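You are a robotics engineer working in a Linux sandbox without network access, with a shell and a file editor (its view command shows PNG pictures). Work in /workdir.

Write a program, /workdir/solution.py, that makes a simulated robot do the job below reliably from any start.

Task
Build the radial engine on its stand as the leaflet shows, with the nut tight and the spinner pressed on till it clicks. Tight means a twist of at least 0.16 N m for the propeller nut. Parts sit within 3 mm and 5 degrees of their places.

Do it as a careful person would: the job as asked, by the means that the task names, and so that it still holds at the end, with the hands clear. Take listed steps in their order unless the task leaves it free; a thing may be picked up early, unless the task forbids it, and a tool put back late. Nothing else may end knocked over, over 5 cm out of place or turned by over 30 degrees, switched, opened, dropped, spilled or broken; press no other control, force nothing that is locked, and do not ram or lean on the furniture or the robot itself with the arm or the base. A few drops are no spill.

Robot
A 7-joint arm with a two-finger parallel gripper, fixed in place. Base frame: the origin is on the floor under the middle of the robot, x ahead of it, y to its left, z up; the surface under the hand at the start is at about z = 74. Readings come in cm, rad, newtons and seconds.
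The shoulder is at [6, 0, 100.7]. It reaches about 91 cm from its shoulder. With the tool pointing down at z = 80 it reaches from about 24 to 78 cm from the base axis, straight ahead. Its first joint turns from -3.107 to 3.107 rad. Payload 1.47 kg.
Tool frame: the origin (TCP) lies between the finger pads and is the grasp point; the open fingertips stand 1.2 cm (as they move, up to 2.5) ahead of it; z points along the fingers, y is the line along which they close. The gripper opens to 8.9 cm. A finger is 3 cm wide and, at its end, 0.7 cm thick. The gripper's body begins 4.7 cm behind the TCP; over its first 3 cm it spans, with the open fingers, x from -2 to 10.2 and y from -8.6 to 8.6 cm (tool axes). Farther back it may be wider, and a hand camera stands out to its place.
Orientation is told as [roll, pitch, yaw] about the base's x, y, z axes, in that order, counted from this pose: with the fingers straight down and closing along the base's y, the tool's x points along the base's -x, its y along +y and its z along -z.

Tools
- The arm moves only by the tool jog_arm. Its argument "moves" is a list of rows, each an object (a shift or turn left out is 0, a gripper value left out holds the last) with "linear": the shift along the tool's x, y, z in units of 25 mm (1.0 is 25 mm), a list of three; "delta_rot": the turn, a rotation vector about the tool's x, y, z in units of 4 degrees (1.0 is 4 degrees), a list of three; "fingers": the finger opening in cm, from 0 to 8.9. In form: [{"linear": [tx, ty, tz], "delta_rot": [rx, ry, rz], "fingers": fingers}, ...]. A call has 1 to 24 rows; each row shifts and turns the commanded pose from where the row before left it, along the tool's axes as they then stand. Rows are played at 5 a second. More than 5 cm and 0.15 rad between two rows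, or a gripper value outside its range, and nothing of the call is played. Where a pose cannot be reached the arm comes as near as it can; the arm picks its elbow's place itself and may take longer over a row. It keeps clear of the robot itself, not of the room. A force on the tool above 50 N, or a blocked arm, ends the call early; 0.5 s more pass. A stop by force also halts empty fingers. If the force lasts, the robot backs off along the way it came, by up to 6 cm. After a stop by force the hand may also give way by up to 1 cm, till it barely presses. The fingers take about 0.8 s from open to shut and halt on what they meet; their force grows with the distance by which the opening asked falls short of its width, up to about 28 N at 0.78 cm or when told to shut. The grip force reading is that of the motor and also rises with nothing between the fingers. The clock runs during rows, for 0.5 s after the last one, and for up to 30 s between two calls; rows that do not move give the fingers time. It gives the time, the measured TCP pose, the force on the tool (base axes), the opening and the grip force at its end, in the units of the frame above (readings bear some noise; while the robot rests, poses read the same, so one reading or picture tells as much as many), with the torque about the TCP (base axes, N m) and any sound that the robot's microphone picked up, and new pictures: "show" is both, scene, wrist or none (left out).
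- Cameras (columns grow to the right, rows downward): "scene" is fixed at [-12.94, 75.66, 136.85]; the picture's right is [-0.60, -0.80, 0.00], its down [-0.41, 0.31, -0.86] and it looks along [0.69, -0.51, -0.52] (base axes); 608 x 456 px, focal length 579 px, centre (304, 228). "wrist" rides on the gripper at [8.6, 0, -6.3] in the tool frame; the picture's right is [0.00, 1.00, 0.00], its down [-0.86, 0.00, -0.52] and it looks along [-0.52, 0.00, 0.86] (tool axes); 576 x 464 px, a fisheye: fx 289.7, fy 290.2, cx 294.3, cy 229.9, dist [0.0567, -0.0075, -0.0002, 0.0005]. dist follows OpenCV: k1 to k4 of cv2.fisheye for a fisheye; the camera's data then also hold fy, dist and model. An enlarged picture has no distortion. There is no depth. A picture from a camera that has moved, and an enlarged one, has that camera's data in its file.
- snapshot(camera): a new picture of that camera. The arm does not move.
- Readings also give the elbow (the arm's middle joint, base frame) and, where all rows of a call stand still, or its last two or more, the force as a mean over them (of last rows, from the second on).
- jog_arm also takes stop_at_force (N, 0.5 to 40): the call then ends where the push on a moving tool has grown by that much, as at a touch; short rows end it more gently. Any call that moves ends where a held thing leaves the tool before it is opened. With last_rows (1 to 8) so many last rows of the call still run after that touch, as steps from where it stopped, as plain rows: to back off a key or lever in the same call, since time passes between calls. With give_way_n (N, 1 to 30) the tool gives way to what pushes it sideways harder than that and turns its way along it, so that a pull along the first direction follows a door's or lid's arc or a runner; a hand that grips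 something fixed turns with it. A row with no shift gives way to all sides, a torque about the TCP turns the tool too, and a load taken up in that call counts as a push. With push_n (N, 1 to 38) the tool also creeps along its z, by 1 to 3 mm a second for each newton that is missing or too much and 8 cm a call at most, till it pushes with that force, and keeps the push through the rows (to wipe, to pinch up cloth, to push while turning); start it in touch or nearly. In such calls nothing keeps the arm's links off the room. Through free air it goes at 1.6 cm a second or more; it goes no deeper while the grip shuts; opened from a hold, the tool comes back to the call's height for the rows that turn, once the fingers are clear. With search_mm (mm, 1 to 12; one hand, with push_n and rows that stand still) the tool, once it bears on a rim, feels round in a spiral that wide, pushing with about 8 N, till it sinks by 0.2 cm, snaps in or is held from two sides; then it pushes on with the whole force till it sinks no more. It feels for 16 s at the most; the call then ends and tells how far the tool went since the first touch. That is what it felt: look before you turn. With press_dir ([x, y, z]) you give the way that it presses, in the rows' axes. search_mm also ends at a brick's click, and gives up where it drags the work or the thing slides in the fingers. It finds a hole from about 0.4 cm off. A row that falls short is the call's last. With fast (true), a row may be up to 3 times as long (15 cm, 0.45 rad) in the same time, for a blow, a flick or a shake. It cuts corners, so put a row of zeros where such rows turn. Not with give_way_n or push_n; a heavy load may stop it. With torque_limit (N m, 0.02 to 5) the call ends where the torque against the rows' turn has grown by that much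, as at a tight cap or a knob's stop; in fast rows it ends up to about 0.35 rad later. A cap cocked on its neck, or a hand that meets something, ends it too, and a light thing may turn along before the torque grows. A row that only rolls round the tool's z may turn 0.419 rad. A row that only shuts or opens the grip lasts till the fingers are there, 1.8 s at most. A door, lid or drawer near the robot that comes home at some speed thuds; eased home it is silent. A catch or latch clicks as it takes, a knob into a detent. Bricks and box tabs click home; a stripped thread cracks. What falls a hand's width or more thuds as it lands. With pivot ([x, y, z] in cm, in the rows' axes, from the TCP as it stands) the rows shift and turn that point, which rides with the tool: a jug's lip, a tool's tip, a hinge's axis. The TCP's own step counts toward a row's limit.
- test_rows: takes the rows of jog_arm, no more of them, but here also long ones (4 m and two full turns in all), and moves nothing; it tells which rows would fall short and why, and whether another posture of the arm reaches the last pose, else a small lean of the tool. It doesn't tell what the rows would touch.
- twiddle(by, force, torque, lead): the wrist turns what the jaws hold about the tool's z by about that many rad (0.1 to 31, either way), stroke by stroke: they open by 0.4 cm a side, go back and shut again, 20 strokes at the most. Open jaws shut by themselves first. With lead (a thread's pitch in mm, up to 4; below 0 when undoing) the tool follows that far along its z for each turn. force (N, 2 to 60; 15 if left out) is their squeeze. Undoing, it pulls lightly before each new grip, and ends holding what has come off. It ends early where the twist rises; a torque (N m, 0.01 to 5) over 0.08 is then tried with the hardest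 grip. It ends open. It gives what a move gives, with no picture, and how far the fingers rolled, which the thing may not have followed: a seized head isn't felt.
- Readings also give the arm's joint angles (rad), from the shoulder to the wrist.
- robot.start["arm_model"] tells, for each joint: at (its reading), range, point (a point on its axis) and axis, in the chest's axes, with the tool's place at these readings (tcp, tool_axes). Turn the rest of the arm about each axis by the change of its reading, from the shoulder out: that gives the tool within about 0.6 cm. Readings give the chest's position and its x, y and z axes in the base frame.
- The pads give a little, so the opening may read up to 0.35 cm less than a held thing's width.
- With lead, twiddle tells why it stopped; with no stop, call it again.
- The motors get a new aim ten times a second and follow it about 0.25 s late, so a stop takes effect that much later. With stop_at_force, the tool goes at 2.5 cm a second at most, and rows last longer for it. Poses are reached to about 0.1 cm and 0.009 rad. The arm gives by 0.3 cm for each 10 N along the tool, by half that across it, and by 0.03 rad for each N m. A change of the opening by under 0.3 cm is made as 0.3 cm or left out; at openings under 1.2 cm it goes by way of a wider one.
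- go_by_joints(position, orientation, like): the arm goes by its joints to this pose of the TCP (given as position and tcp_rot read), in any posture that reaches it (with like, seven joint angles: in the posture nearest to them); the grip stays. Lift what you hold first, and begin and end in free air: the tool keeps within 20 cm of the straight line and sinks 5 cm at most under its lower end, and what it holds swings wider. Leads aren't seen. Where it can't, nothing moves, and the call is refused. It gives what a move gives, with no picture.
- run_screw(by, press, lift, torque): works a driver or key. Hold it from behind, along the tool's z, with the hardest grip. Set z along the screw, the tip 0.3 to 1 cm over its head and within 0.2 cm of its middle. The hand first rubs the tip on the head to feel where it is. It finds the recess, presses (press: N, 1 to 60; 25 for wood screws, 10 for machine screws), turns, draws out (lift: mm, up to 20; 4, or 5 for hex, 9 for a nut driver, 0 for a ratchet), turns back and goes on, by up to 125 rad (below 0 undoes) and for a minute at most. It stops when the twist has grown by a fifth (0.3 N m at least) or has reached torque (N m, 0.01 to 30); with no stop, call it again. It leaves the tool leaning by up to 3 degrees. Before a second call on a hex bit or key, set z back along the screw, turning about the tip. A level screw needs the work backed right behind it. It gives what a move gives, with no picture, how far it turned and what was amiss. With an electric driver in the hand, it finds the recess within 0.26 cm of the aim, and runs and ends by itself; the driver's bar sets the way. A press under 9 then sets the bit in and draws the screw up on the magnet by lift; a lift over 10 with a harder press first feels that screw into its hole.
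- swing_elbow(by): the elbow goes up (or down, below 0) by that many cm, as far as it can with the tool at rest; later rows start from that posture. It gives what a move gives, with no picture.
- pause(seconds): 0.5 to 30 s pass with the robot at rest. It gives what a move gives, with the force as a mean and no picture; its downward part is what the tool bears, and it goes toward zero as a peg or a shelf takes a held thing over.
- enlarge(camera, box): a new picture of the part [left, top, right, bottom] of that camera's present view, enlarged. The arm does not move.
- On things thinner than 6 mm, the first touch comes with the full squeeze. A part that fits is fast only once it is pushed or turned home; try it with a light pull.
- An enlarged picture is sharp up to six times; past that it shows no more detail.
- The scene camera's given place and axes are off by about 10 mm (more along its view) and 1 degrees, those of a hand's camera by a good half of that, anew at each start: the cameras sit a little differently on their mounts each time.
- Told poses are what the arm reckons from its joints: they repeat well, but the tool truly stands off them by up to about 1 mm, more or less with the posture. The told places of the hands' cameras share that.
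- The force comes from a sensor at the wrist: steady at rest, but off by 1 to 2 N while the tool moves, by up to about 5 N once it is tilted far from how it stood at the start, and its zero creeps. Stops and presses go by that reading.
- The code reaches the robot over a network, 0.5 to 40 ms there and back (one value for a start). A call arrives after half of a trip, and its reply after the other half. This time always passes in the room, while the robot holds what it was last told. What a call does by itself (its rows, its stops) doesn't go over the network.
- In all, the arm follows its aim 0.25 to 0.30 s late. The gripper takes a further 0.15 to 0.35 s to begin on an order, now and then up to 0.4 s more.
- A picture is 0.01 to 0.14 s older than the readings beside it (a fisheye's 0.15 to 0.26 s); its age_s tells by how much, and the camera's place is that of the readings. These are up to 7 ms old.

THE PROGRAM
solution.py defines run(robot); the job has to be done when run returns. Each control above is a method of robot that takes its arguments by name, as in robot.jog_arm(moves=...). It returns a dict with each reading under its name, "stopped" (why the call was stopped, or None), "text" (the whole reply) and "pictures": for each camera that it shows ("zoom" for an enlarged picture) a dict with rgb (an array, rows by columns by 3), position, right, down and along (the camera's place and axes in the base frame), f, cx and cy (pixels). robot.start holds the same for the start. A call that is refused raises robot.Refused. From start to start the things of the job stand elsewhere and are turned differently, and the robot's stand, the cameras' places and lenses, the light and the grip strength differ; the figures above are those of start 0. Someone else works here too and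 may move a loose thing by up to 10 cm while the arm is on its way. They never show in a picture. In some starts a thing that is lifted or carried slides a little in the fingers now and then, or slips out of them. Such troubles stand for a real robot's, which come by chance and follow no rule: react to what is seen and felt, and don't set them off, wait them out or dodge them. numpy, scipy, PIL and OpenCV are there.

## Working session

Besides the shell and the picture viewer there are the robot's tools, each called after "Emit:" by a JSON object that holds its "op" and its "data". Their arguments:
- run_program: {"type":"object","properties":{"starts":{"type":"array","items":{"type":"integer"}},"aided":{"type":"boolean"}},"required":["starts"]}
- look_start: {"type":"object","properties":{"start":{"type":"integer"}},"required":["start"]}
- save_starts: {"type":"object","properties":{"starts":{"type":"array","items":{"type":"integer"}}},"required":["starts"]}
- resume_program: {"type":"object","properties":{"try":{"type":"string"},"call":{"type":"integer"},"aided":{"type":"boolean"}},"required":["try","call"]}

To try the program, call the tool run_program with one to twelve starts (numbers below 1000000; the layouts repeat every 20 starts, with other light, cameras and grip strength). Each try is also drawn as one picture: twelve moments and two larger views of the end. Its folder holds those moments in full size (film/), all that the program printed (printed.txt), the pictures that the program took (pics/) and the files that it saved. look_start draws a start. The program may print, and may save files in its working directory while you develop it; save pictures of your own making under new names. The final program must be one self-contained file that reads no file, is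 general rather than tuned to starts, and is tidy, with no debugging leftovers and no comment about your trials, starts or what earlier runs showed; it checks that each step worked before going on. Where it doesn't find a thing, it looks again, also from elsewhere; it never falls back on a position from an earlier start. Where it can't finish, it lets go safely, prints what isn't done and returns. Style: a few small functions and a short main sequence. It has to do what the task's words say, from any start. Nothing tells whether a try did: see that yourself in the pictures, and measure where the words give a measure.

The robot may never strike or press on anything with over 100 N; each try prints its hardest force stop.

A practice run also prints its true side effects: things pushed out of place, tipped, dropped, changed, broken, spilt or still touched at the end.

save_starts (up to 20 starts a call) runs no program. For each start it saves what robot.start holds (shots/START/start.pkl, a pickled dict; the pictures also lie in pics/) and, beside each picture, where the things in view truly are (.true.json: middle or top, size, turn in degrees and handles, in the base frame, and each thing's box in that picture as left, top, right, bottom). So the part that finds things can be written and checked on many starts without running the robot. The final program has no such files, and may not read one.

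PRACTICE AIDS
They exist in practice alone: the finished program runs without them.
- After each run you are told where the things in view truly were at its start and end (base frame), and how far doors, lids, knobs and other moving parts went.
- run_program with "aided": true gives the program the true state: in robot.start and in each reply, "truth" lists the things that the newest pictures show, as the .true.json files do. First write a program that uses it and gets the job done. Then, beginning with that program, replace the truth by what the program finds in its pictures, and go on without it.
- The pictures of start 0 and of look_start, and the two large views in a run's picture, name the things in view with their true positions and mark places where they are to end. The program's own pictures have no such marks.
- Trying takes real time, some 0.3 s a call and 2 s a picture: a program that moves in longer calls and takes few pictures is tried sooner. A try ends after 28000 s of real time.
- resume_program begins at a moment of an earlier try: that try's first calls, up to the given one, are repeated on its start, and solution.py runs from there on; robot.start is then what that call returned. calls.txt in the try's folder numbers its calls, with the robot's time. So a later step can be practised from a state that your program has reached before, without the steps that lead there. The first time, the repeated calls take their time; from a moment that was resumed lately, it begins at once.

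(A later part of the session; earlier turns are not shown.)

View /workdir/v/b.png

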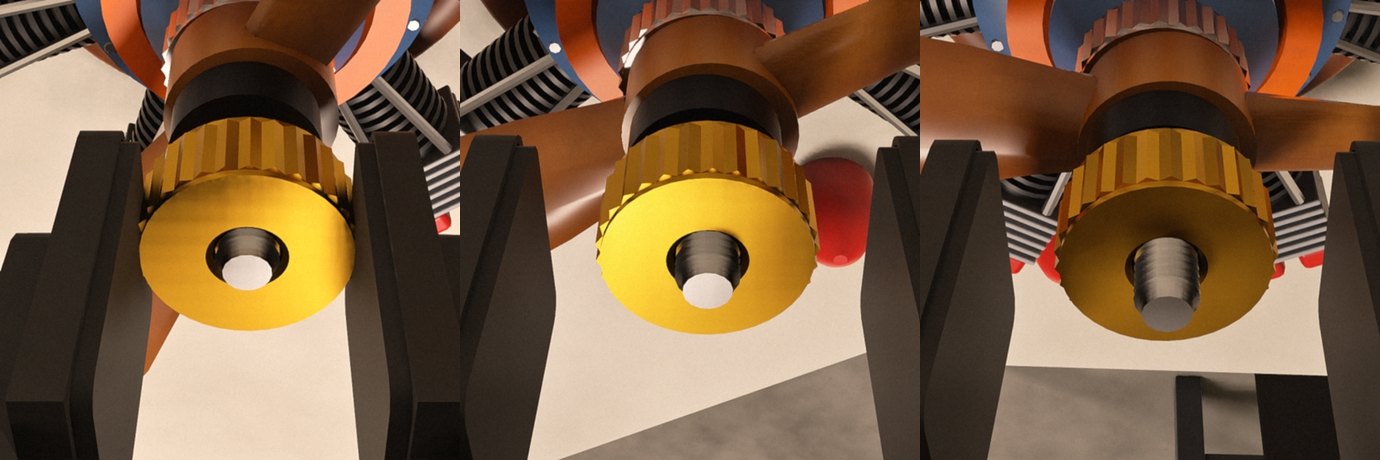

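```bash
cd /workdir && ls && ls src dev runs && cat src/a_base.py src/b_shapes.py
```

```text
dev
lay.py
lay2.py
mont.py
pics
runs
shots
solution.py
src
start0
v
dev:
ba.py
build.sh
debug.py
e1.py
e2.py
e3.py
e4.py
e5.py
e6.py
e7.py
fitround.py
fits.py
fitstand.py
geo.py
he0.npy
lf.pkl
lib0.py
off.py
rect.py
sol.py
t1.py
t2.py
t3.py
t4.py
t5.py
t6.py
t7.py
t8.py
t9.py
x1.py
xs.npy

runs:
002_start0
003_start0
004_start0
005_start0
006_start0
007_start20
007_start21
007_start22
007_start23
007_start24
007_start25
007_start26
007_start27
007_start28
007_start29
008_start0
009_start0
010_start0
011_start0
012_start0
013_start0

src:
a_base.py
b_shapes.py
c_vision.py
d_arm.py
e_plan.py
f_job.py
"""Builds the radial engine on its stand, in the leaflet's order.

Lengths are in cm, angles in rad, poses are 4 x 4 matrices in the base frame.
Things are found by their colour in a map of the table and measured by fitting
the edges of their models to enlarged pictures of the wrist camera.
"""
from dataclasses import dataclass, field
from itertools import combinations, product

import cv2
import numpy as np
from scipy.optimize import least_squares
from scipy.spatial import Delaunay, cKDTree
from scipy.spatial.transform import Rotation

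PI = np.pi
TABLE = 74.0
SHOULDER = np.array([6.0, 0.0, 100.7])
inv, norm = np.linalg.inv, np.linalg.norm


class Trouble(Exception):
    """A step did not work."""


# ---------------------------------------------------------------- poses

def frame(place=(0, 0, 0), turn=(0, 0, 0)):
    pose = np.eye(4)
    pose[:3, :3] = Rotation.from_rotvec(turn).as_matrix()
    pose[:3, 3] = place
    return pose


def shift(x=0.0, y=0.0, z=0.0):
    return frame((x, y, z))


def turn(x=0.0, y=0.0, z=0.0):
    return frame(turn=(x, y, z))


def apply(pose, points):
    return np.asarray(points, float) @ pose[:3, :3].T + pose[:3, 3]


def unit(v):
    return v / np.maximum(norm(v, axis=-1, keepdims=True), 1e-9)


def wrap(angle, period=2 * PI):
    return (angle + period / 2) % period - period / 2


def heading(v):
    return np.arctan2(v[1], v[0])


def turn_between(a, b):
    """The rotation vector from pose a to pose b, in a's axes."""
    return Rotation.from_matrix(a[:3, :3].T @ b[:3, :3]).as_rotvec()


def tilt_between(a, b):
    return np.arccos(np.clip(a[:3, 2] @ b[:3, 2], -1, 1))


def distance(a, b):
    return norm(a[:3, 3] - b[:3, 3])


def between(a, b, step, angle):
    """Poses on the straight way from a to b, without a."""
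    way, rotation = b[:3, 3] - a[:3, 3], turn_between(a, b)
    count = int(max(norm(way) / step, norm(rotation) / angle)) + 1
    return [frame(way * s) @ a @ frame(turn=rotation * s) for s in np.arange(1, count + 1) / count]


# ---------------------------------------------------------------- models

@dataclass
class Block:
    """A box from corner low to corner high, in the axes of pose."""
    low: tuple
    high: tuple
    colour: tuple = (1, 1, 1)
    pose: np.ndarray = field(default_factory=frame)

    def at(self, pose):
        return Block(self.low, self.high, self.colour, pose @ self.pose)

    def corners(self):
        return apply(self.pose, list(product(*zip(self.low, self.high))))

    def points(self, step):
        axes = [np.linspace(a, b, int((b - a) / step) + 2) for a, b in zip(self.low, self.high)]
        return apply(self.pose, np.stack(np.meshgrid(*axes), -1).reshape(-1, 3))

    def gap(self, points):
        local = apply(inv(self.pose), points)
        return norm(local - np.clip(local, self.low, self.high), axis=1).min()

    def hides(self, points, eye):
        local, eye = apply(inv(self.pose), points), apply(inv(self.pose), eye)
        ends = [(np.add(corner, inset) - local) / (eye - local + 1e-9)
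                for corner, inset in ((self.low, 0.02), (self.high, -0.02))]
        return np.maximum(np.minimum(*ends).max(-1), 0) < np.minimum(np.maximum(*ends).min(-1), 1)


class Turned:
    """A body of revolution about z, from its outline (radius, height), counter-clockwise."""
    GRID = 0.01

    def __init__(self, outline, colour):
        self.outline, self.colour = np.array(outline, float), colour
        cells = np.round(self.outline / self.GRID).astype(np.int32) + [0, 3]
        section = np.zeros(cells.max(0)[::-1] + 5, np.uint8)
        self.section = cv2.erode(cv2.fillPoly(section, [cells], 1), np.ones((5, 5), np.uint8)) > 0
        self.sides = np.roll(self.outline, -1, 0) - self.outline
        self.normals = unit(self.sides[:, ::-1] * [1, -1])

    @staticmethod
    def circle(radius, z, step):
        angle = np.linspace(0, 2 * PI, int(2 * PI * radius / step) + 8, endpoint=False)
        return np.c_[radius * np.cos(angle), radius * np.sin(angle), np.full(len(angle), z)]

    def points(self, step):
        return np.vstack([self.circle(*(corner + side * s), step)
                          for corner, side in zip(self.outline, self.sides)
                          for s in np.arange(0, 1, step / norm(side))])

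    def edges(self, eye, step):
        """Creases and silhouettes seen from eye, as (points, directions)."""
        for (r, z), side, normal, before in zip(self.outline, self.sides, self.normals,
                                                np.roll(self.normals, 1, 0)):
            if r == 0:
                continue
            ring = self.circle(r, z, step * max(1, r / 3))
            sight = np.c_[ring[:, :2] @ eye[:2] / r - r, eye[2] - ring[:, 2]]
            ring = ring[((sight @ normal) * (sight @ before) < 0) | (normal @ before < 0.87)]
            yield ring, np.cross([0, 0, 1], ring) / r
            if abs(side[1]) > 0.35:
                cosine = (r + side[0] / side[1] * (eye[2] - z)) / max(norm(eye[:2]), 1e-6)
                for sign in (1, -1) if abs(cosine) < 1 else ():
                    ends = [(r, 0, z), (r + side[0], 0, z + side[1])]
                    yield line(*apply(turn(z=heading(eye) + sign * np.arccos(cosine)), ends), step)

    def hides(self, points, eye):
        depth = np.r_[0.06, np.arange(0.12, 2 * self.outline.max(), 0.12)]
        ray = (points[:, None] + unit(eye - points)[:, None] * depth[:, None]) / self.GRID
        rows = np.clip(ray[..., 2] + 3.5, 0, self.section.shape[0] - 1).astype(int)
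        columns = np.clip(np.hypot(ray[..., 0], ray[..., 1]) + 0.5, 0, self.section.shape[1] - 1).astype(int)
        return self.section[rows, columns].any(1)


def line(a, b, step):
    way = np.subtract(b, a)
    count = max(1, int(norm(way) / step))
    return a + way * ((np.arange(count) + 0.5) / count)[:, None], np.tile(unit(way), (count, 1))


def chain(*points):
    return list(zip(points, points[1:]))


def mirrored(lines):
    return np.vstack([lines, np.multiply(lines, [1, -1, 1])])


class Shape:
    """Solids, and the straight edges that show on them. z = 0 is the underside."""

    def __init__(self, solids, lines=(), step=0.15):
        self.solids, self.step = solids, step
        self.lines = [line(a, b, step) for a, b in lines]
        skins = [solid.points(0.12) for solid in solids]
        self.skin = np.vstack(skins)
        self.colours = np.vstack([np.tile(s.colour, (len(p), 1)) for s, p in zip(solids, skins)])
        self.cloud = self.skin[np.unique(np.round(self.skin / 0.5), axis=0, return_index=True)[1]]
        self.box = Block(self.skin.min(0), self.skin.max(0))
        self.middle = (self.box.low + self.box.high) / 2
        self.pale = self.colours.mean() > 0.75

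    def edges(self, pose, eye, screens=()):
        """Points and directions, in the shape's axes, of the edges that eye sees."""
        local = apply(inv(pose), eye)
        found = self.lines + [e for s in self.solids if isinstance(s, Turned) for e in s.edges(local, self.step)]
        points, directions = (np.vstack(part) for part in zip(*found))
        for solid in self.solids:
            seen = ~solid.hides(points, local)
            points, directions = points[seen], directions[seen]
        for screen in screens:
            seen = ~screen.hides(apply(pose, points), eye)
            points, directions = points[seen], directions[seen]
        return points, directions


# Colours are relative to the table top.
BLACK, GREY, STEEL, SILVER = (0.22, 0.22, 0.23), (0.52, 0.54, 0.58), (0.62, 0.63, 0.67), (0.85, 0.85, 0.85)
RED, ORANGE, BRASS, YELLOW = (0.8, 0.23, 0.22), (1.08, 0.54, 0.22), (0.75, 0.52, 0.1), (1.0, 0.85, 0.3)
COPPER, WOOD, BLUE = (0.68, 0.4, 0.27), (0.8, 0.5, 0.27), (0.32, 0.46, 0.7)

SLOT_ANGLE, SLOT_RADIUS = 2 * PI / 7, 5.77
FLOOR, POST_TOP, SHAFT_TOP = 3.6, 6.0, 14.3


def bored(outline, colour):
    """The solids of a part that slides on the shaft; its bore looks dark from above."""
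    top = outline[-1][1]
    return [Turned([(0.44, 0), *outline, (0.54, top), (0.44, top - 0.1)], colour),
            Block((-0.35, -0.35, 0), (0.35, 0.35, 0.01), BLACK)]


def stand_shape():
    outer, inner, slot, slope = 3.3, 2.92, 0.63, np.tan(PI / 7)
    rim = POST_TOP - 0.1
    solids = [Turned([(0, 0), (6.4, 0), (6.4, 1.6), (4.9, 1.6), (4.9, 1.8), (4.7, 2.0), (0, 2.0)], STEEL),
              Turned([(0, FLOOR), (0.4, FLOOR), (0.4, SHAFT_TOP - 0.2), (0.3, SHAFT_TOP), (0, SHAFT_TOP)], STEEL)]
    blocks = [Block((0, -outer * slope, 3.3), (outer, outer * slope, FLOOR), GREY),
              Block((inner, slot, 3.3), (outer, outer * slope, rim), GREY),
              Block((inner, -outer * slope, 3.3), (outer, -slot, rim), GREY)]
    side = mirrored(
        chain((outer, 0, 3.3), (outer, outer * slope, 3.3))
        + chain((outer, 0, FLOOR), (outer, slot, FLOOR), (outer, slot, rim), (outer, outer * slope, rim))
        + chain((inner, inner * slope, FLOOR), (inner, slot, FLOOR), (inner, slot, rim), (inner, inner * slope, rim))
        + chain((3.22, 3.22 * slope, POST_TOP), (3.22, 0.72, POST_TOP), (3.0, 0.72, POST_TOP),
                (3.0, 3.0 * slope, POST_TOP)))
    turns = [turn(z=k * SLOT_ANGLE) for k in range(7)]
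    return Shape(solids + [block.at(t) for t in turns for block in blocks],
                 np.vstack([apply(t, side) for t in turns]), step=0.3)


def cylinder_shape():
    """Lies along x, from the T-shaped foot to the red rocker covers."""
    solids = [Block((-3.2, -1, 0), (-2.9, 1, 2.4), BLACK), Block((-2.9, -0.6, 0), (-2.44, 0.6, 2.4), BLACK),
              Block((-2.44, -1.2, 0), (-2.14, 1.2, 2.4), BLACK), Block((-2.14, -1.1, 0.7), (0.92, 1.1, 1.7), BLACK),
              Block((-2.14, -0.7, 0.2), (0.92, 0.7, 2.15), BLACK), Block((0.92, -1.25, 0), (2.53, 1.25, 2.4), GREY),
              Block((2.53, 0.2, 0.25), (3.2, 1.12, 2.15), RED), Block((2.53, -1.12, 0.25), (3.2, -0.2, 2.15), RED)]
    foot = [(-3.2, 0), (-3.2, 1), (-2.9, 1), (-2.9, 0.6), (-2.44, 0.6), (-2.44, 1.2), (-2.14, 1.2), (-2.14, 0)]
    head = [(0.92, 0), (0.92, 1.25), (2.53, 1.25), (2.53, 0)]
    lines = [((-2.1, 0.41 + side, 2.3), (0.9, 0.8 + side, 2.3)) for side in (0.105, -0.105)]
    for plan in (foot, head):
        lines += [edge for z in (0, 2.4) for edge in chain(*[(x, y, z) for x, y in plan])]
        lines += [((x, y, 0.2), (x, y, 2.4)) for x, y in plan if y > 0.9]
    lines += [edge for z in (0.3, 2.1)
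              for edge in chain((2.6, 0.2, z), (3.15, 0.2, z), (3.15, 1.12, z), (2.6, 1.12, z))]
    lines += [((3.15, y, 0.4), (3.15, y, 2.0)) for y in (0.2, 1.12)]
    return Shape(solids, mirrored(lines))


def propeller_shape():
    plan = [(1.3, 0.7), (3.5, 0.95), (5.5, 1.25), (7.5, 1.35), (9.5, 1.2), (12, 0.8), (13.5, 0.4)]
    blade = [Block((x0, -(y0 + y1) / 2, 0.55), (x1, (y0 + y1) / 2, 0.75), YELLOW if x0 == 12 else WOOD)
             for (x0, y0), (x1, y1) in chain(*plan)]
    lines = mirrored(chain(*[(x, y, 0.8) for x, y in plan[3:]]))
    return Shape(bored([(1.3, 0), (1.3, 1.3)], WOOD) + blade + [block.at(turn(z=PI)) for block in blade],
                 np.vstack([lines, apply(turn(z=PI), lines)]))


@dataclass(eq=False)
class Kind:
    """A kind of part. seat is its height on the stand; it is gripped across width, with the fingertips
    at the height tips, at one of grips; to fetch it, spare grips (pose, width) will do too."""
    name: str
    shape: Shape
    seat: float
    width: float
    tips: float
    grips: list = field(default_factory=lambda: ALL_ROUND)
    period: float = 0.0
    spare: list = ()


STAND = stand_shape()
LEAFLET, LEAFLET_LEAN = Block((-0.3, -21, 0), (0, 21, 29.7)), 0.51
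TUBE = [(5.5 + 0.7 * np.cos(a), 0.7 + 0.7 * np.sin(a)) for a in np.arange(24) * PI / 12]
ALL_ROUND = [turn(z=k * PI / 12) for k in range(24)]

EXHAUST = Kind("exhaust ring", Shape([Turned(TUBE, COPPER)]), 1.6, 1.6, 0.15,
               [yaw @ shift(y=5.42) @ turn(z=side) for yaw in ALL_ROUND for side in (0, PI)])
GEAR = Kind("cam gear", Shape(bored([(1.65, 0), (1.65, 1.15), (0.85, 1.15), (0.85, 3.4)], BRASS)), FLOOR, 1.7, 2.4)
CYLINDER = Kind("cylinder", cylinder_shape(), FLOOR, 2.5, 0.3, [shift(x=1.3)], 2 * PI,
                [(shift(x=1.5) @ turn(z=PI), 2.5), (turn(z=PI / 2), 6.4), (turn(z=-PI / 2), 6.4)])
NOSE = Kind("nose case", Shape(bored([(3.6, 0), (3.6, 0.45), (2, 0.8), (2, 2.1), (1.25, 3)], BLUE)),
            POST_TOP, 4.0, 1.2)
IGNITION = Kind("ignition ring", Shape([Turned([(2.05, 0), (2.8, 0), (2.8, 1), (2.2, 1), (2.05, 0.85)], ORANGE)]),
                6.8, 5.6, 0.25)
DRIVE = Kind("drive washer", Shape(bored([(1.34, 0), (1.34, 1)], SILVER)), 9.0, 2.7, 0.2)
PROPELLER = Kind("propeller", propeller_shape(), 10.0, 2.6, 0.2, [turn(), turn(z=PI)], PI,
                 [(yaw, 2.6) for k, yaw in enumerate(ALL_ROUND) if k % 12 in (1, 2, 3, 9, 10, 11)])
PRESSURE = Kind("pressure washer", Shape(bored([(1.1, 0), (1.1, 0.8)], BLACK)), 11.3, 2.2, 0.2)
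NUT = Kind("propeller nut", Shape(bored([(1.34, 0), (1.34, 1.1)], YELLOW)), 12.1, 2.7, 0.25)
SPINNER = Kind("spinner", Shape([Turned([(0, 0), (1.4, 0), (1.4, 1), (1.17, 1.77), (0.72, 2.47), (0.2, 2.9),
                                         (0, 2.9)], RED)]), 13.2, 2.8, 0.25)
ORDER = [EXHAUST, GEAR] + [CYLINDER] * 7 + [NOSE, IGNITION, DRIVE, PROPELLER, PRESSURE, NUT, SPINNER]
PLAINEST_FIRST = [EXHAUST, PROPELLER, NOSE, IGNITION, CYLINDER, SPINNER, PRESSURE, GEAR, NUT, DRIVE]
```

```bash
cd /workdir && cat src/c_vision.py
```

```text
# ---------------------------------------------------------------- pictures

class View:
    """A picture and its camera. mount corrects the told place of the camera."""

    def __init__(self, picture, mount=np.eye(4)):
        self.picture, self.rgb = picture, picture["rgb"]
        axes = Rotation.from_matrix(np.transpose([picture[k] for k in ("right", "down", "along")]))
        self.told = frame(picture["position"], axes.as_rotvec())
        self.pose = self.told @ mount
        self.focal = np.array([picture["f"], picture.get("fy", picture["f"])])
        self.centre = np.array([picture["cx"], picture["cy"]]) - 0.5
        self.fisheye = picture.get("model") == "fisheye"
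        self.log = cv2.GaussianBlur(np.log(self.rgb.astype(np.float32) + 25), (0, 0), 0.8)

    @property
    def eye(self):
        return self.pose[:3, 3]

    def project(self, points, pose=None):
        local = apply(inv(self.pose if pose is None else pose), points)
        if not self.fisheye:
            return local[..., :2] / np.maximum(local[..., 2:], 1e-3) * self.focal + self.centre
        angle = np.arctan2(norm(local[..., :2], axis=-1, keepdims=True), local[..., 2:])
        bent = angle * np.polyval([*self.picture["dist"][::-1], 1], angle ** 2)
        return unit(local[..., :2]) * bent * self.focal + self.centre

    def rays(self, pixels):
        flat = (np.asarray(pixels, float) - self.centre) / self.focal
        if self.fisheye:
            flat = cv2.fisheye.undistortPoints(flat[None], np.eye(3), np.asarray(self.picture["dist"]))[0]
        return unit(np.c_[flat, np.ones(len(flat))]) @ self.pose[:3, :3].T

    def shows(self, pixels, border=3):
        height, width = self.rgb.shape[:2]
        return ((pixels > border) & (pixels < [width - border, height - border])).all(-1)

    def scale(self, point):
        """Pixels per cm at point."""
        return self.focal[0] / apply(inv(self.pose), point)[2]

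    def outline(self, points, directions):
        """Pixels and unit normals of edge points."""
        pixels = self.project(points)
        return pixels, unit(self.project(points + 0.01 * directions) - pixels)[:, ::-1] * [-1, 1]

    def nearest_edges(self, pixels, normals, reach):
        """How far along each normal the picture has an edge, and how clear it is (0 to 1)."""
        steps = np.arange(-int(2 * reach) - 3, int(2 * reach) + 4)
        sideways = normals[:, None, ::-1] * [1, -1] * np.array([-2, 0, 2])[:, None]
        grid = pixels[:, None, None] + normals[:, None, None] * steps[:, None, None] + sideways[:, None]
        profile = sample(self.log, grid.reshape(len(pixels), -1, 2)).reshape(len(pixels), -1, 3, 3).mean(2)
        slope = norm(profile[:, 2:] - profile[:, :-2], axis=2)
        left, middle, right, steps = slope[:, :-2], slope[:, 1:-1], slope[:, 2:], steps[2:-2]
        peak = (middle >= left) & (middle > right)
        best = (peak * middle / (middle + 0.12) * np.exp(-0.5 * (steps / reach) ** 2)).argmax(1)
        left, middle, right, peak = (a[np.arange(len(best)), best] for a in (left, middle, right, peak))
        fraction = np.clip(0.5 * (left - right) / np.minimum(left - 2 * middle + right, -1e-6), -0.5, 0.5)
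        return steps[best] + fraction, peak * middle ** 2 / (middle ** 2 + 0.06 ** 2)


def sample(image, pixels):
    pixels = pixels.astype(np.float32)
    return cv2.remap(image, pixels[..., 0], pixels[..., 1], cv2.INTER_LINEAR, borderMode=cv2.BORDER_REPLICATE)


def moved(pose, change, axes, centre):
    """pose, shifted and turned about centre (in its own axes) by six numbers in the given axes."""
    pivot = frame(apply(pose, centre))
    return pivot @ frame(axes @ change[:3], axes @ change[3:]) @ inv(pivot) @ pose


def refine(view, shape, guess, spread, axes=np.eye(3), screens=(), reach=0.2):
    """Fits a shape's edges to a picture, starting within about reach of the truth.

    spread says how far the pose may differ from the guess, along and about the axes.
    Returns the pose and the share of the edges that were found (0 to 1).
    """
    change, quality = np.zeros(6), 0.0
    scale = view.scale(apply(guess, shape.middle))
    finest = max(1.2, 0.02 * scale)

    def pose(change):
        return moved(guess, change, axes, shape.middle)

    for count, width in enumerate(np.r_[np.geomspace(max(reach * scale, finest), finest, 9), finest, finest]):
        if count % 4 == 0:
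            points, directions = shape.edges(pose(change), view.eye, screens)
            inside = view.shows(view.project(apply(pose(change), points)))
            points, directions = points[inside], directions[inside]
            if len(points) < 20:
                return guess, 0.0
        pixels, normals = view.outline(apply(pose(change), points), directions @ pose(change)[:3, :3].T)
        offsets, clear = view.nearest_edges(pixels, normals, width)
        slopes = np.array([((view.project(apply(pose(change + d), points)) - pixels) * normals).sum(1) / 1e-4
                           for d in np.eye(6) * 1e-4])
        weights = clear / (1 + (1.5 * offsets / width) ** 2) / width ** 2
        prior = 1 / np.square(np.maximum(spread, 1e-5))
        change += np.linalg.solve(slopes * weights @ slopes.T + np.diag(prior),
                                  slopes * weights @ offsets - prior * change)
        quality = np.mean(clear * np.exp(-0.5 * (offsets / max(1.2, 0.03 * scale)) ** 2))
    return pose(change), quality


def slide(view, shape, guesses, radius, plane=(0, 0, 1), screens=(), keep=3):
    """Slides each guess over the picture by up to radius; returns the best fits, moved within plane."""
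    shrink = min(1.0, 14 / view.scale(guesses[0][:3, 3]))
    small = cv2.resize(view.log, None, fx=shrink, fy=shrink, interpolation=cv2.INTER_AREA)
    dx, dy = (cv2.Sobel(small, cv2.CV_32F, *order) / 4 for order in ((1, 0), (0, 1)))
    strength = np.sqrt((dx ** 2 + dy ** 2).sum(2))
    span = int(radius * shrink * view.scale(guesses[0][:3, 3])) + 1
    maps = []
    for angle in np.arange(8) * PI / 8:
        along = norm(dx * np.cos(angle) + dy * np.sin(angle), axis=2)
        response = ((along / (strength + 1e-6)) ** 4 - 0.25) * strength / (strength + 0.12)
        maps.append(np.pad(cv2.GaussianBlur(response, (0, 0), 0.7), span))
    windows = np.lib.stride_tricks.sliding_window_view(np.array(maps), (2 * span + 1,) * 2, axis=(1, 2))
    fits = []
    for guess in guesses:
        points, directions = shape.edges(guess, view.eye, screens)
        pixels, normals = view.outline(apply(guess, points), directions @ guess[:3, :3].T)
        inside = view.shows(pixels, 1 / shrink + 1)
        if inside.sum() < 20:
            continue
        column, row = ((pixels[inside] + 0.5) * shrink).astype(int).T
        score = windows[np.round(heading(normals[inside].T) * 8 / PI).astype(int) % 8, row, column].mean(0)
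        step = (np.array(np.unravel_index(score.argmax(), score.shape))[::-1] - span) / shrink
        middle = apply(guess, shape.middle)
        ray = view.rays([view.project(middle) + step])[0]
        place = view.eye + ray * ((middle - view.eye) @ plane) / (ray @ plane)
        fits.append((score.max(), frame(place - middle) @ guess))
    return [pose for _, pose in sorted(fits, key=lambda fit: -fit[0])[:keep]]


def best_fit(view, shape, guesses, radius, spread, axes=np.eye(3), screens=()):
    """The best pose near any of the guesses, and its quality. Guesses slide square to the axes' z."""
    starts = slide(view, shape, guesses, radius, axes[:, 2], screens)
    fits = [refine(view, shape, start, spread, axes, screens, reach=0.12) for start in starts]
    return max(fits, key=lambda fit: fit[1], default=(guesses[0], 0.0))


def calibrate(views, stands):
    """The camera's true seat on the hand and the stand's pose that agree with the stand in all views."""
    marks = np.vstack([Turned.circle(3.3, POST_TOP, 3), Turned.circle(5.5, 1.8, 6), [[0, 0, SHAFT_TOP]] * 8])
    seen = [view.project(apply(stand, marks)) for view, stand in zip(views, stands)]

    def stand(x):
        return frame((x[0], x[1], TABLE + x[2]), (0, 0, x[3]))

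    def errors(x):
        mount = frame(x[4:7], x[7:])
        misses = [view.project(apply(stand(x), marks), view.told @ mount) - pixels
                  for view, pixels in zip(views, seen)]
        return np.r_[np.ravel(misses) / 3, x[2] / 0.2, x[4:7] / 0.5, x[7:] / 0.01]

    fit = least_squares(errors, np.r_[stands[0][:2, 3], 0, heading(stands[0][:, 0]), np.zeros(6)], loss="soft_l1")
    return frame(fit.x[4:7], fit.x[7:]), stand(fit.x), 3 * np.sqrt(np.mean(fit.fun[:-7] ** 2))


# ---------------------------------------------------------------- the map of the table

def tones(ratio):
    """Lightness and two hues from colours relative to the table top."""
    mix = np.array([[0.33, 0.34, 0.33], [1.0, -1.0, 0.0], [0.5, 0.5, -1.0]])
    return ((ratio - 1) @ mix.T).astype(np.float32)


def grid(pose, xs, ys):
    return apply(pose, np.stack(np.meshgrid(xs, ys, 0, indexing="ij"), -1)[:, :, 0])


def stitch(views, places, screens, treat):
    """The treated views, laid over the places; each place is taken from the steepest view of it."""
    total, weights = 0, 1e-30
    for view in views:
        pixels = view.project(places)
        usable = view.shows(pixels) & (pixels[..., 1] < view.centre[1] + 40)
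        usable &= norm(pixels - view.centre, axis=-1) < 300
        for screen in screens:
            usable &= ~screen.hides(places, view.eye)
        slant = norm(places[..., :2] - view.eye[:2], axis=-1) / (view.eye[2] - TABLE)
        weight = (usable * np.exp(-6 * slant ** 2))[..., None]
        total, weights = total + weight * treat(sample(view.rgb, pixels)), weights + weight
    return (total / weights).astype(np.float32)


def find_front(views):
    """The table's front edge, as a pose whose x points onto the table."""
    middle = np.mean([view.eye for view in views], 0)
    places = grid(shift(middle[0], middle[1], TABLE), *[np.arange(-60, 60, 0.4)] * 2)
    light = np.log(stitch(views, places, [], lambda image: image).mean(2) + 1)
    slopes = np.stack(np.gradient(np.where(light > 0, light, np.nan)), -1)
    steep = norm(slopes, axis=-1) > 0.04
    points, brighter, best = places[steep][:, :2], unit(slopes[steep]), (0, None)
    for yaw in heading(middle) + np.arange(-1.4, 1.4, 0.005):
        inward = np.array([np.cos(yaw), np.sin(yaw)])
        counts, depths = np.histogram(points[brighter @ inward > 0.9] @ inward, np.arange(0, middle[:2] @ inward, 0.4))
        counts = counts[1:] + counts[:-1]
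        if len(counts) and counts.max() > best[0]:
            best = counts.max(), turn(z=yaw) @ shift(depths[counts.argmax() + 1], np.cross([*inward, 0], middle)[2], TABLE)
    return best[1] if best[0] > 100 else None


class TableMap:
    """The table from above, without what the screens hide."""
    CELL = 0.2

    def __init__(self, views, front, screens=()):
        self.front = front
        self.places = grid(front @ shift(z=1), np.arange(0.6, 62, self.CELL), np.arange(-70, 70, self.CELL))
        self.tones = stitch(views, self.places, screens, self.against_table)
        self.open = norm(self.places[..., :2] - SHOULDER[:2], axis=-1) < 92

    @staticmethod
    def against_table(image):
        coarse = cv2.resize(image, None, fx=0.25, fy=0.25, interpolation=cv2.INTER_AREA)
        return tones((image + 8.0) / (cv2.resize(cv2.medianBlur(coarse, 29), image.shape[1::-1]) + 8.0))

    def likeness(self, shape, pose):
        """For each cell, how much it looks like the shape lying there in that pose (up to 1)."""
        points = apply(pose, shape.skin)
        order = np.argsort(points[:, 2])
        cells = np.round(points[order, :2] / self.CELL).astype(int)
        half = np.abs(cells).max() + 6
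        template, window = np.zeros((2 * half + 1,) * 2 + (3,), np.float32), np.zeros((2 * half + 1,) * 2, np.float32)
        template[tuple((cells + half).T)], window[tuple((cells + half).T)] = tones(shape.colours[order]), 1
        template = cv2.GaussianBlur(template, (0, 0), 0.8)
        window = cv2.dilate(window, cv2.getStructuringElement(cv2.MORPH_ELLIPSE, (11, 11)))
        common = cv2.filter2D(self.tones[..., 0], -1, template[..., 0], borderType=cv2.BORDER_CONSTANT)
        for k in (1, 2):
            common += cv2.filter2D(self.tones[..., k], -1, template[..., k], borderType=cv2.BORDER_CONSTANT)
        energy = cv2.filter2D((self.tones ** 2).sum(2), -1, window, borderType=cv2.BORDER_CONSTANT)
        return 2 * common / (energy + (template ** 2).sum())

    def bores(self):
        """For each cell, how much darker it is than all round it."""
        light = cv2.GaussianBlur(self.tones[..., 0], (0, 0), 0.8)
        ring = cv2.circle(np.zeros((9, 9), np.uint8), (4, 4), 4, 1)
        return 4 * (cv2.erode(light, ring) - light)

    def wipe(self, points, margin=1.0):
        """Takes a known thing off the map."""
        near = (norm(self.places - points.mean(0), axis=-1) < 25)
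        near[near] = cKDTree(points[:, :2]).query(self.places[near][:, :2])[0] < margin
        self.tones[near], self.open[near] = 0, False

    def find(self, shape, period=0, count=1, avoid=()):
        """The likeliest (likeness, pose) of a shape that looks the same after each period of turn."""
        yaws = np.arange(0, period, 0.7 / shape.box.high[0]) if period else [0.0]
        scores = np.array([self.bores() if shape.pale else self.likeness(shape, turn(z=yaw)) for yaw in yaws])
        best, found = scores.max(0), []
        for place in avoid:
            best[norm(self.places[..., :2] - place[:2], axis=-1) < 2] = 0
        for _ in range(count):
            cell = np.unravel_index((best * self.open).argmax(), best.shape)
            yaw = heading(self.front[:, 0]) + yaws[scores[:, *cell].argmax()]
            if best[cell] > 0.55:
                found.append((best[cell], shift(*self.places[cell][:2], TABLE) @ turn(z=yaw)))
                self.wipe(apply(found[-1][1], shape.cloud))
        return found


def raised_points(views):
    """Points well above the table, from features that two views share."""
    sift, matcher, found = cv2.SIFT_create(), cv2.BFMatcher(), [np.zeros((0, 3))]
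    features = []
    for view in views:
        grey = cv2.resize(cv2.cvtColor(view.rgb, cv2.COLOR_RGB2GRAY), None, fx=2, fy=2, interpolation=cv2.INTER_CUBIC)
        keys, codes = sift.detectAndCompute(cv2.normalize(grey, None, 0, 255, cv2.NORM_MINMAX), None)
        if len(keys) > 10:
            features.append((view.eye, view.rays([np.divide(key.pt, 2) - 0.25 for key in keys]), codes))
    for (eye, rays, codes), (eye2, rays2, codes2) in combinations(features, 2):
        pairs = [(a.queryIdx, a.trainIdx) for a, b in matcher.knnMatch(codes, codes2, k=2)
                 if a.distance < 0.75 * b.distance]
        if not pairs:
            continue
        one, two = rays[[a for a, _ in pairs]], rays2[[b for _, b in pairs]]
        cross = np.cross(one, two)
        depth = (np.cross(eye2 - eye, two) * cross).sum(1) / np.maximum((cross ** 2).sum(1), 1e-9)
        points = eye + one * depth[:, None]
        good = (np.abs(unit(cross) @ (eye2 - eye)) < 0.5) & (norm(cross, axis=1) > 0.12) & (depth > 15)
        found.append(points[good & (points[:, 2] > TABLE + 2) & (points[:, 2] < TABLE + 32)])
    return np.vstack(found)


def find_leaflet(views):
    """The leaflet as a block that leans away from the views, or None."""
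    points = raised_points(views) - [0, 0, TABLE]
    outward = heading(np.mean([view.eye for view in views], 0))
    best, pose = [], None
    for yaw in outward + np.arange(-1.4, 1.4, 0.01):
        board = turn(z=yaw) @ turn(y=LEAFLET_LEAN)
        local = apply(inv(board), points)
        near = np.abs(local[:, :1] - local[:, 0]) < 0.5
        if near.any() and near.sum(1).max() > len(best):
            best, pose = local[near[near.sum(1).argmax()]], board
    if len(best) < 30:
        return None
    best = best[np.abs(best[:, 1] - np.median(best[:, 1])) < 30]
    depth, ends = np.median(best[:, 0]), np.sort(best[:, 1])[[2, -3]]
    slack = max(0.0, 40 - np.ptp(ends)) / 2
    pose = shift(z=TABLE) @ pose @ shift(depth, ends.mean(), depth * np.tan(LEAFLET_LEAN))
    return Block(np.subtract(LEAFLET.low, (0, slack, 0)), np.add(LEAFLET.high, (0, slack, 0)), pose=pose)
```

```bash
cd /workdir && cat src/d_arm.py src/e_plan.py
```

```text
# ---------------------------------------------------------------- the arm

UPRIGHT = turn(x=PI)
OPEN, PAD, PALM = 8.9, 1.55, 4.75


def fingertip(width):
    """How far the fingertips stand ahead of the TCP."""
    return np.sqrt(5.9 ** 2 - (width / 2 - 0.75) ** 2) - 3.38


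def fingers(width):
    tip, y = fingertip(width), width / 2
    finger = [Block((-PAD, y, tip - 4.1), (PAD, y + 0.75, tip)), Block((-0.9, y, tip - 5.3), (0.9, y + 1.5, tip - 0.8)),
              Block((-1.3, y, tip - 7), (1.3, y + 3.3, tip - 4.8)),
              Block((-1.3, 4, tip - 10), (1.3, 5.5 + 0.8 * y, tip - 6.2))]
    return finger + [block.at(turn(z=PI)) for block in finger]


BODY = [Block((-2.9, -5.3, -8), (2.9, 5.3, -PALM)), Block((-3.8, -5.3, -18), (3.8, 5.3, -8)),
        Block((-5.8, -1.9, -12.5), (0, 1.9, -8.4)), Block((7.3, -2.2, -11), (11.5, 2.2, -5.8)),
        Block((0, -1.5, -16), (10, 1.5, -9)), Block((-7, -7, -33), (7, 7, -18))]


def posture(pose):
    """Bearing and radius from the shoulder, height, spin of the wrist, and the tool's lean about its x and y."""
    upright = frame(turn=unit(np.cross(pose[:3, 2], UPRIGHT[:3, 2])) * tilt_between(pose, UPRIGHT)) @ pose
    way = pose[:3, 3] - SHOULDER
    return np.r_[heading(way), norm(way[:2]), pose[2, 3], wrap(heading(way) - heading(upright[:, 0])),
                 turn_between(upright, pose)[:2]]


def posed(bearing, radius, z, spin, roll=0.0, pitch=0.0):
    place = shift(*SHOULDER[:2], z) @ turn(z=bearing) @ shift(radius)
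    return place @ turn(z=-spin) @ UPRIGHT @ turn(roll, pitch)


def in_reach(pose):
    flange = apply(pose, (0, 0, -24.7)) - SHOULDER
    stretch = norm(flange - 7.6 * unit(flange - (flange @ pose[:3, 2]) * pose[:3, 2]))
    _, radius, _, spin, *_ = posture(pose)
    return stretch < (63.0 if abs(spin) < 2.6 else 58.0) and radius > 22


class Arm:
    """Keeps the pose last asked for (aim) and the pose last read (pose)."""

    def __init__(self, robot):
        self.robot, self.mount = robot, np.eye(4)
        self.note(robot.start)
        self.aim, self.lens = self.pose, View(robot.start["pictures"]["wrist"])
        self.camera = inv(self.pose) @ self.lens.told

    def note(self, reply):
        self.reply, self.width = reply, reply["grip_width"]
        self.pose = frame(reply["position"], Rotation.from_euler("xyz", reply["tcp_rot"]).as_rotvec()) @ turn(y=PI)
        return reply

    def jog(self, path, **options):
        """Moves through the poses; returns why it stopped early, if it did."""
        rows = [{"linear": (apply(inv(a), b[:3, 3]) / 2.5).tolist(),
                 "delta_rot": (np.degrees(turn_between(a, b)) / 4).tolist()} for a, b in chain(self.aim, *path)]
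        for first in range(0, len(rows), 24):
            if self.note(self.robot.jog_arm(moves=rows[first:first + 24], **options))["stopped"]:
                break
        self.aim = self.pose
        return self.reply["stopped"]

    def move(self, *poses, step=3.0):
        """Goes straight from pose to pose through free air."""
        path = [pose for a, b in chain(self.aim, *poses) for pose in between(a, b, step, 0.14)]
        stopped = self.jog(path + path[-1:])
        if stopped or distance(self.pose, path[-1]) > 1 or norm(turn_between(self.pose, path[-1])) > 0.06:
            raise Trouble(stopped or "the arm fell short")
        self.aim = frame((path[-1] - self.pose)[:3, 3] / 2) @ self.pose @ frame(turn=turn_between(self.pose, path[-1]) / 2)

    def feel(self, pose, force=5.0, step=0.3, **options):
        """Goes gently towards pose; tells whether it got there without a touch."""
        return not self.jog(between(self.aim, pose, step, 0.02), stop_at_force=force, **options)

    def grip(self, width):
        self.note(self.robot.jog_arm(moves=[{"fingers": float(np.clip(width, 0, OPEN))}]))

    def square_up(self):
        """Brings the elbow back over the line from the shoulder to the hand."""
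        bearing, _, _, spin, *_ = posture(self.aim)
        joints = self.reply["joint angles"]
        if abs(joints[0] - bearing) > 0.3 and abs(spin) < 2.3:
            angles = Rotation.from_matrix((self.aim @ turn(y=PI))[:3, :3]).as_euler("xyz")
            self.note(self.robot.go_by_joints(position=self.aim[:3, 3].tolist(), orientation=angles.tolist(),
                                              like=[bearing, joints[1], 0, joints[3], 0, joints[5], spin]))

    def look(self, centre=None, radius=None):
        """A picture from the wrist at rest: all of its view, or enlarged round centre."""
        self.note(self.robot.pause(seconds=1.0))
        if centre is None:
            return View(self.robot.snapshot(camera="wrist")["pictures"]["wrist"], self.mount)
        ball = centre + radius * np.r_[np.eye(3), -np.eye(3)] @ (self.pose @ self.camera)[:3, :3].T
        pixels = np.clip(self.lens.project(ball, self.pose @ self.camera @ self.mount), 0, self.lens.rgb.shape[1::-1])
        box = np.r_[pixels.min(0), pixels.max(0)].tolist()
        return View(self.robot.enlarge(camera="wrist", box=box)["pictures"]["zoom"], self.mount)

    def looking_at(self, point, span, yaw, pitch=0.0):
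        """The tool pose that has point in the middle of the picture, span from the camera."""
        return frame(point) @ turn(z=yaw) @ UPRIGHT @ turn(y=pitch) @ frame(-apply(self.camera, (0, 0, span)))


# ---------------------------------------------------------------- planning

@dataclass(eq=False)
class Part:
    kind: Kind
    pose: np.ndarray

    def cloud(self):
        return apply(self.pose, self.kind.shape.cloud)


class Bench:
    """What is known of the table and of the things on it."""

    def __init__(self, bearing):
        self.bearing, self.front, self.leaflet, self.stand = bearing, None, None, None
        self.loose, self.built, self.mistakes = [], [], []

    def obstacles(self, without=None):
        clouds = [part.cloud() for part in self.loose + self.built if part is not without]
        if self.leaflet is not None:
            clouds.append(self.leaflet.points(1.5))
        if self.stand is not None:
            clouds.append(apply(self.stand, STAND.cloud))
        return np.vstack(clouds + [np.zeros((1, 3))])

    def seats(self, kind, grasp):
        """The poses in which a part that is held so may end."""
        seat = self.stand @ shift(z=kind.seat)
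        sides = [seat @ turn(z=k * SLOT_ANGLE) for k in range(7)]
        if kind is EXHAUST:
            return [side @ shift(0.08) @ turn(z=-heading(grasp.tool[:, 3])) for side in sides]
        if kind is CYLINDER:
            slots = [side @ shift(SLOT_RADIUS) for side in sides]
            return [slot for slot in slots if all(distance(slot, part.pose) > 2 for part in self.built)]
        if kind is PROPELLER:
            return [seat @ turn(z=heading(self.front[:, 1]) - heading(seat[:, 0]) + half) for half in (0, PI)]
        return [seat @ yaw for yaw in ALL_ROUND]


def gap(pose, blocks, points):
    """The least distance of the blocks, which ride on pose, from the points."""
    local = apply(inv(pose), points[norm(points - apply(pose, (0, 0, -10)), axis=1) < 28])
    return min(block.gap(local) for block in blocks) if len(local) else np.inf


def is_free(pose, blocks, points, margin):
    lowest = min(apply(pose, block.corners())[:, 2].min() for block in blocks)
    return lowest > TABLE + margin / 8 - 0.1 and gap(pose, blocks, points) > margin


def route(arm, goal, points, load=()):
    """Poses from the arm's aim to goal, round the shoulder and as low as the things in the way allow."""
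    start, end = posture(arm.aim), posture(goal)
    start[3] = arm.reply["joint angles"][6] + wrap(start[3] - arm.reply["joint angles"][6])
    if abs(start[3] + wrap(end[3] - start[3])) < PI + 0.1:
        end[3] = start[3] + wrap(end[3] - start[3])
    count = int(np.abs((end - start) / [0.035, 2, np.inf, 0.12, 0.1, 0.1]).max()) + 2
    shares = np.linspace(0, 1, count)
    steps, blocks = start + shares[:, None] * (end - start), BODY + fingers(arm.width) + list(load)
    steps[:, 1] -= np.sin(PI * shares) * max(0, min(start[1], end[1]) - 60) * min(1, count / 15)
    steps[1:-1, 2] = min(start[2], end[2]) if load else steps[1:-1, 2]
    for step in steps[1:-1]:
        while not is_free(posed(*step), blocks, points, 1.5):
            step[2] += 1
    heights = (steps[:, 2] - 2.5 * np.abs(np.arange(count) - np.arange(count)[:, None])).max(1)
    steps[:, 2] = np.minimum(heights, np.maximum(np.maximum.accumulate(heights), 0))
    return [posed(*step) for step in steps] + [goal]


def travel(arm, bench, goal, load=(), without=None):
    arm.move(*route(arm, goal, bench.obstacles(without), load), step=4.5)


@dataclass
class Grasp:
    """The tool's pose in the axes of a part, and the width between the fingers there."""
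    tool: np.ndarray
    width: float
    room: float = 0.8

    @property
    def opening(self):
        return min(OPEN, self.width + 2 * self.room)


def mounting_grasps(kind):
    """From straight above; at the exhaust ring the hand leans outward, to keep clear of the crankcase."""
    if kind is not EXHAUST:
        return [pitched(grip, kind.tips, kind.width, 0.0) for grip in kind.grips]
    return [Grasp(grip @ shift(z=0.7) @ turn(x=-0.2 * unit(grip[:2, 3]) @ grip[:2, 1]) @ UPRIGHT
                  @ shift(z=0.25 - fingertip(kind.width)), kind.width, 0.5) for grip in kind.grips]


def pitched(grip, tips, width, pitch):
    """A grasp with the hand pitched about its closing line and the fingers' lowest edge at the height tips."""
    behind = np.copysign(min(PAD * np.cos(pitch), 0.25 / max(np.tan(abs(pitch)), 1e-6)), pitch)
    corner = shift(np.copysign(PAD, pitch), 0, -fingertip(width))
    return Grasp(grip @ shift(-behind, 0, tips) @ UPRIGHT @ turn(y=pitch) @ corner, width)


def can_take(pose, grasp, points, margin=0.4):
    blocks, tool = BODY + fingers(grasp.opening), pose @ grasp.tool
    return (in_reach(tool) and in_reach(shift(z=4) @ tool)
            and all(is_free(tool @ shift(z=-back), blocks, points, margin) for back in (0, 2, 4.5, 8)))


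def effort(arm, tool):
    """Favours poses near the wrist's present spin and far from its stops."""
    spin = posture(tool)[3]
    return abs(spin - posture(arm.aim)[3]) + 2 * max(0, abs(spin) - 1.5)


def plan_mount(arm, part, points):
    """The easiest grasp in which the part can go straight on to the stand, or None."""
    grasps = sorted(mounting_grasps(part.kind), key=lambda grasp: effort(arm, part.pose @ grasp.tool))
    return next((grasp for margin in (1.2, 0.4) for grasp in grasps if can_take(part.pose, grasp, points, margin)), None)


def plan_fetch(arm, part, points):
    """The least pitched grasp that gets at the part, or None."""
    kind = part.kind
    grips = [(grip, kind.width) for grip in kind.grips] + list(kind.spare)
    own = np.vstack([points, part.cloud()])
    for pitch in (0.0, 0.2, -0.2, 0.4, -0.4, 0.55, 0.7, 0.85, 1.0):
        for grip, width in sorted(grips, key=lambda grip: effort(arm, part.pose @ grip[0] @ UPRIGHT)):
            for room in (0.8, 3.0):
                grasp = pitched(grip, kind.tips, width, pitch)
                grasp.room = room
                if can_take(part.pose, grasp, own):
                    return grasp
    return None


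def plan_set_down(arm, bench, part, grasp):
    """A free place near the part where it can be put down in this grasp and then taken to be mounted."""
    points = bench.obstacles(part)
    places = grid(bench.front, np.arange(7, 40, 2.5), np.arange(-50, 50, 2.5)).reshape(-1, 3)
    places = places[np.abs(norm(places[:, :2] - SHOULDER[:2], axis=1) - 50) < 13]
    places = places[cKDTree(points[:, :2]).query(places[:, :2])[0] > 4.5]
    places = places[np.argsort(norm(places - part.pose[:3, 3], axis=1))]
    for place, spin in product(places, (0, 0.8, -0.8, 1.6, -1.6)):
        swing = heading(place - SHOULDER) - heading(part.pose[:3, 3] - SHOULDER) + spin
        pose = frame(place) @ turn(z=heading(part.pose[:, 0]) + swing)
        if (gap(pose, [part.kind.shape.box], points) > 2.5 and apply(inv(bench.front) @ pose, part.kind.shape.cloud)[:, 0].min() > 3
                and can_take(pose, grasp, points, 1.0)
                and any(can_take(pose, other, points, 1.2) for other in mounting_grasps(part.kind))):
            return pose
    raise Trouble(f"no free place for the {part.kind.name}")


def plan_seat(arm, bench, kind, grasp):
    """Where the held part is to end, and how far over that the hand has to let it go to clear the shaft."""
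    points, blocks = bench.obstacles(), BODY + fingers(grasp.width + 0.5)
    seats = sorted(bench.seats(kind, grasp), key=lambda seat: effort(arm, seat @ grasp.tool))
    for drop, seat in product(np.arange(0, 2, 0.15), seats):
        tool = shift(z=drop) @ seat @ grasp.tool
        if in_reach(tool) and gap(tool, blocks[:len(BODY)], points) > 0.25:
            return seat, drop
    raise Trouble(f"the hand cannot get at the place of the {kind.name}")
```

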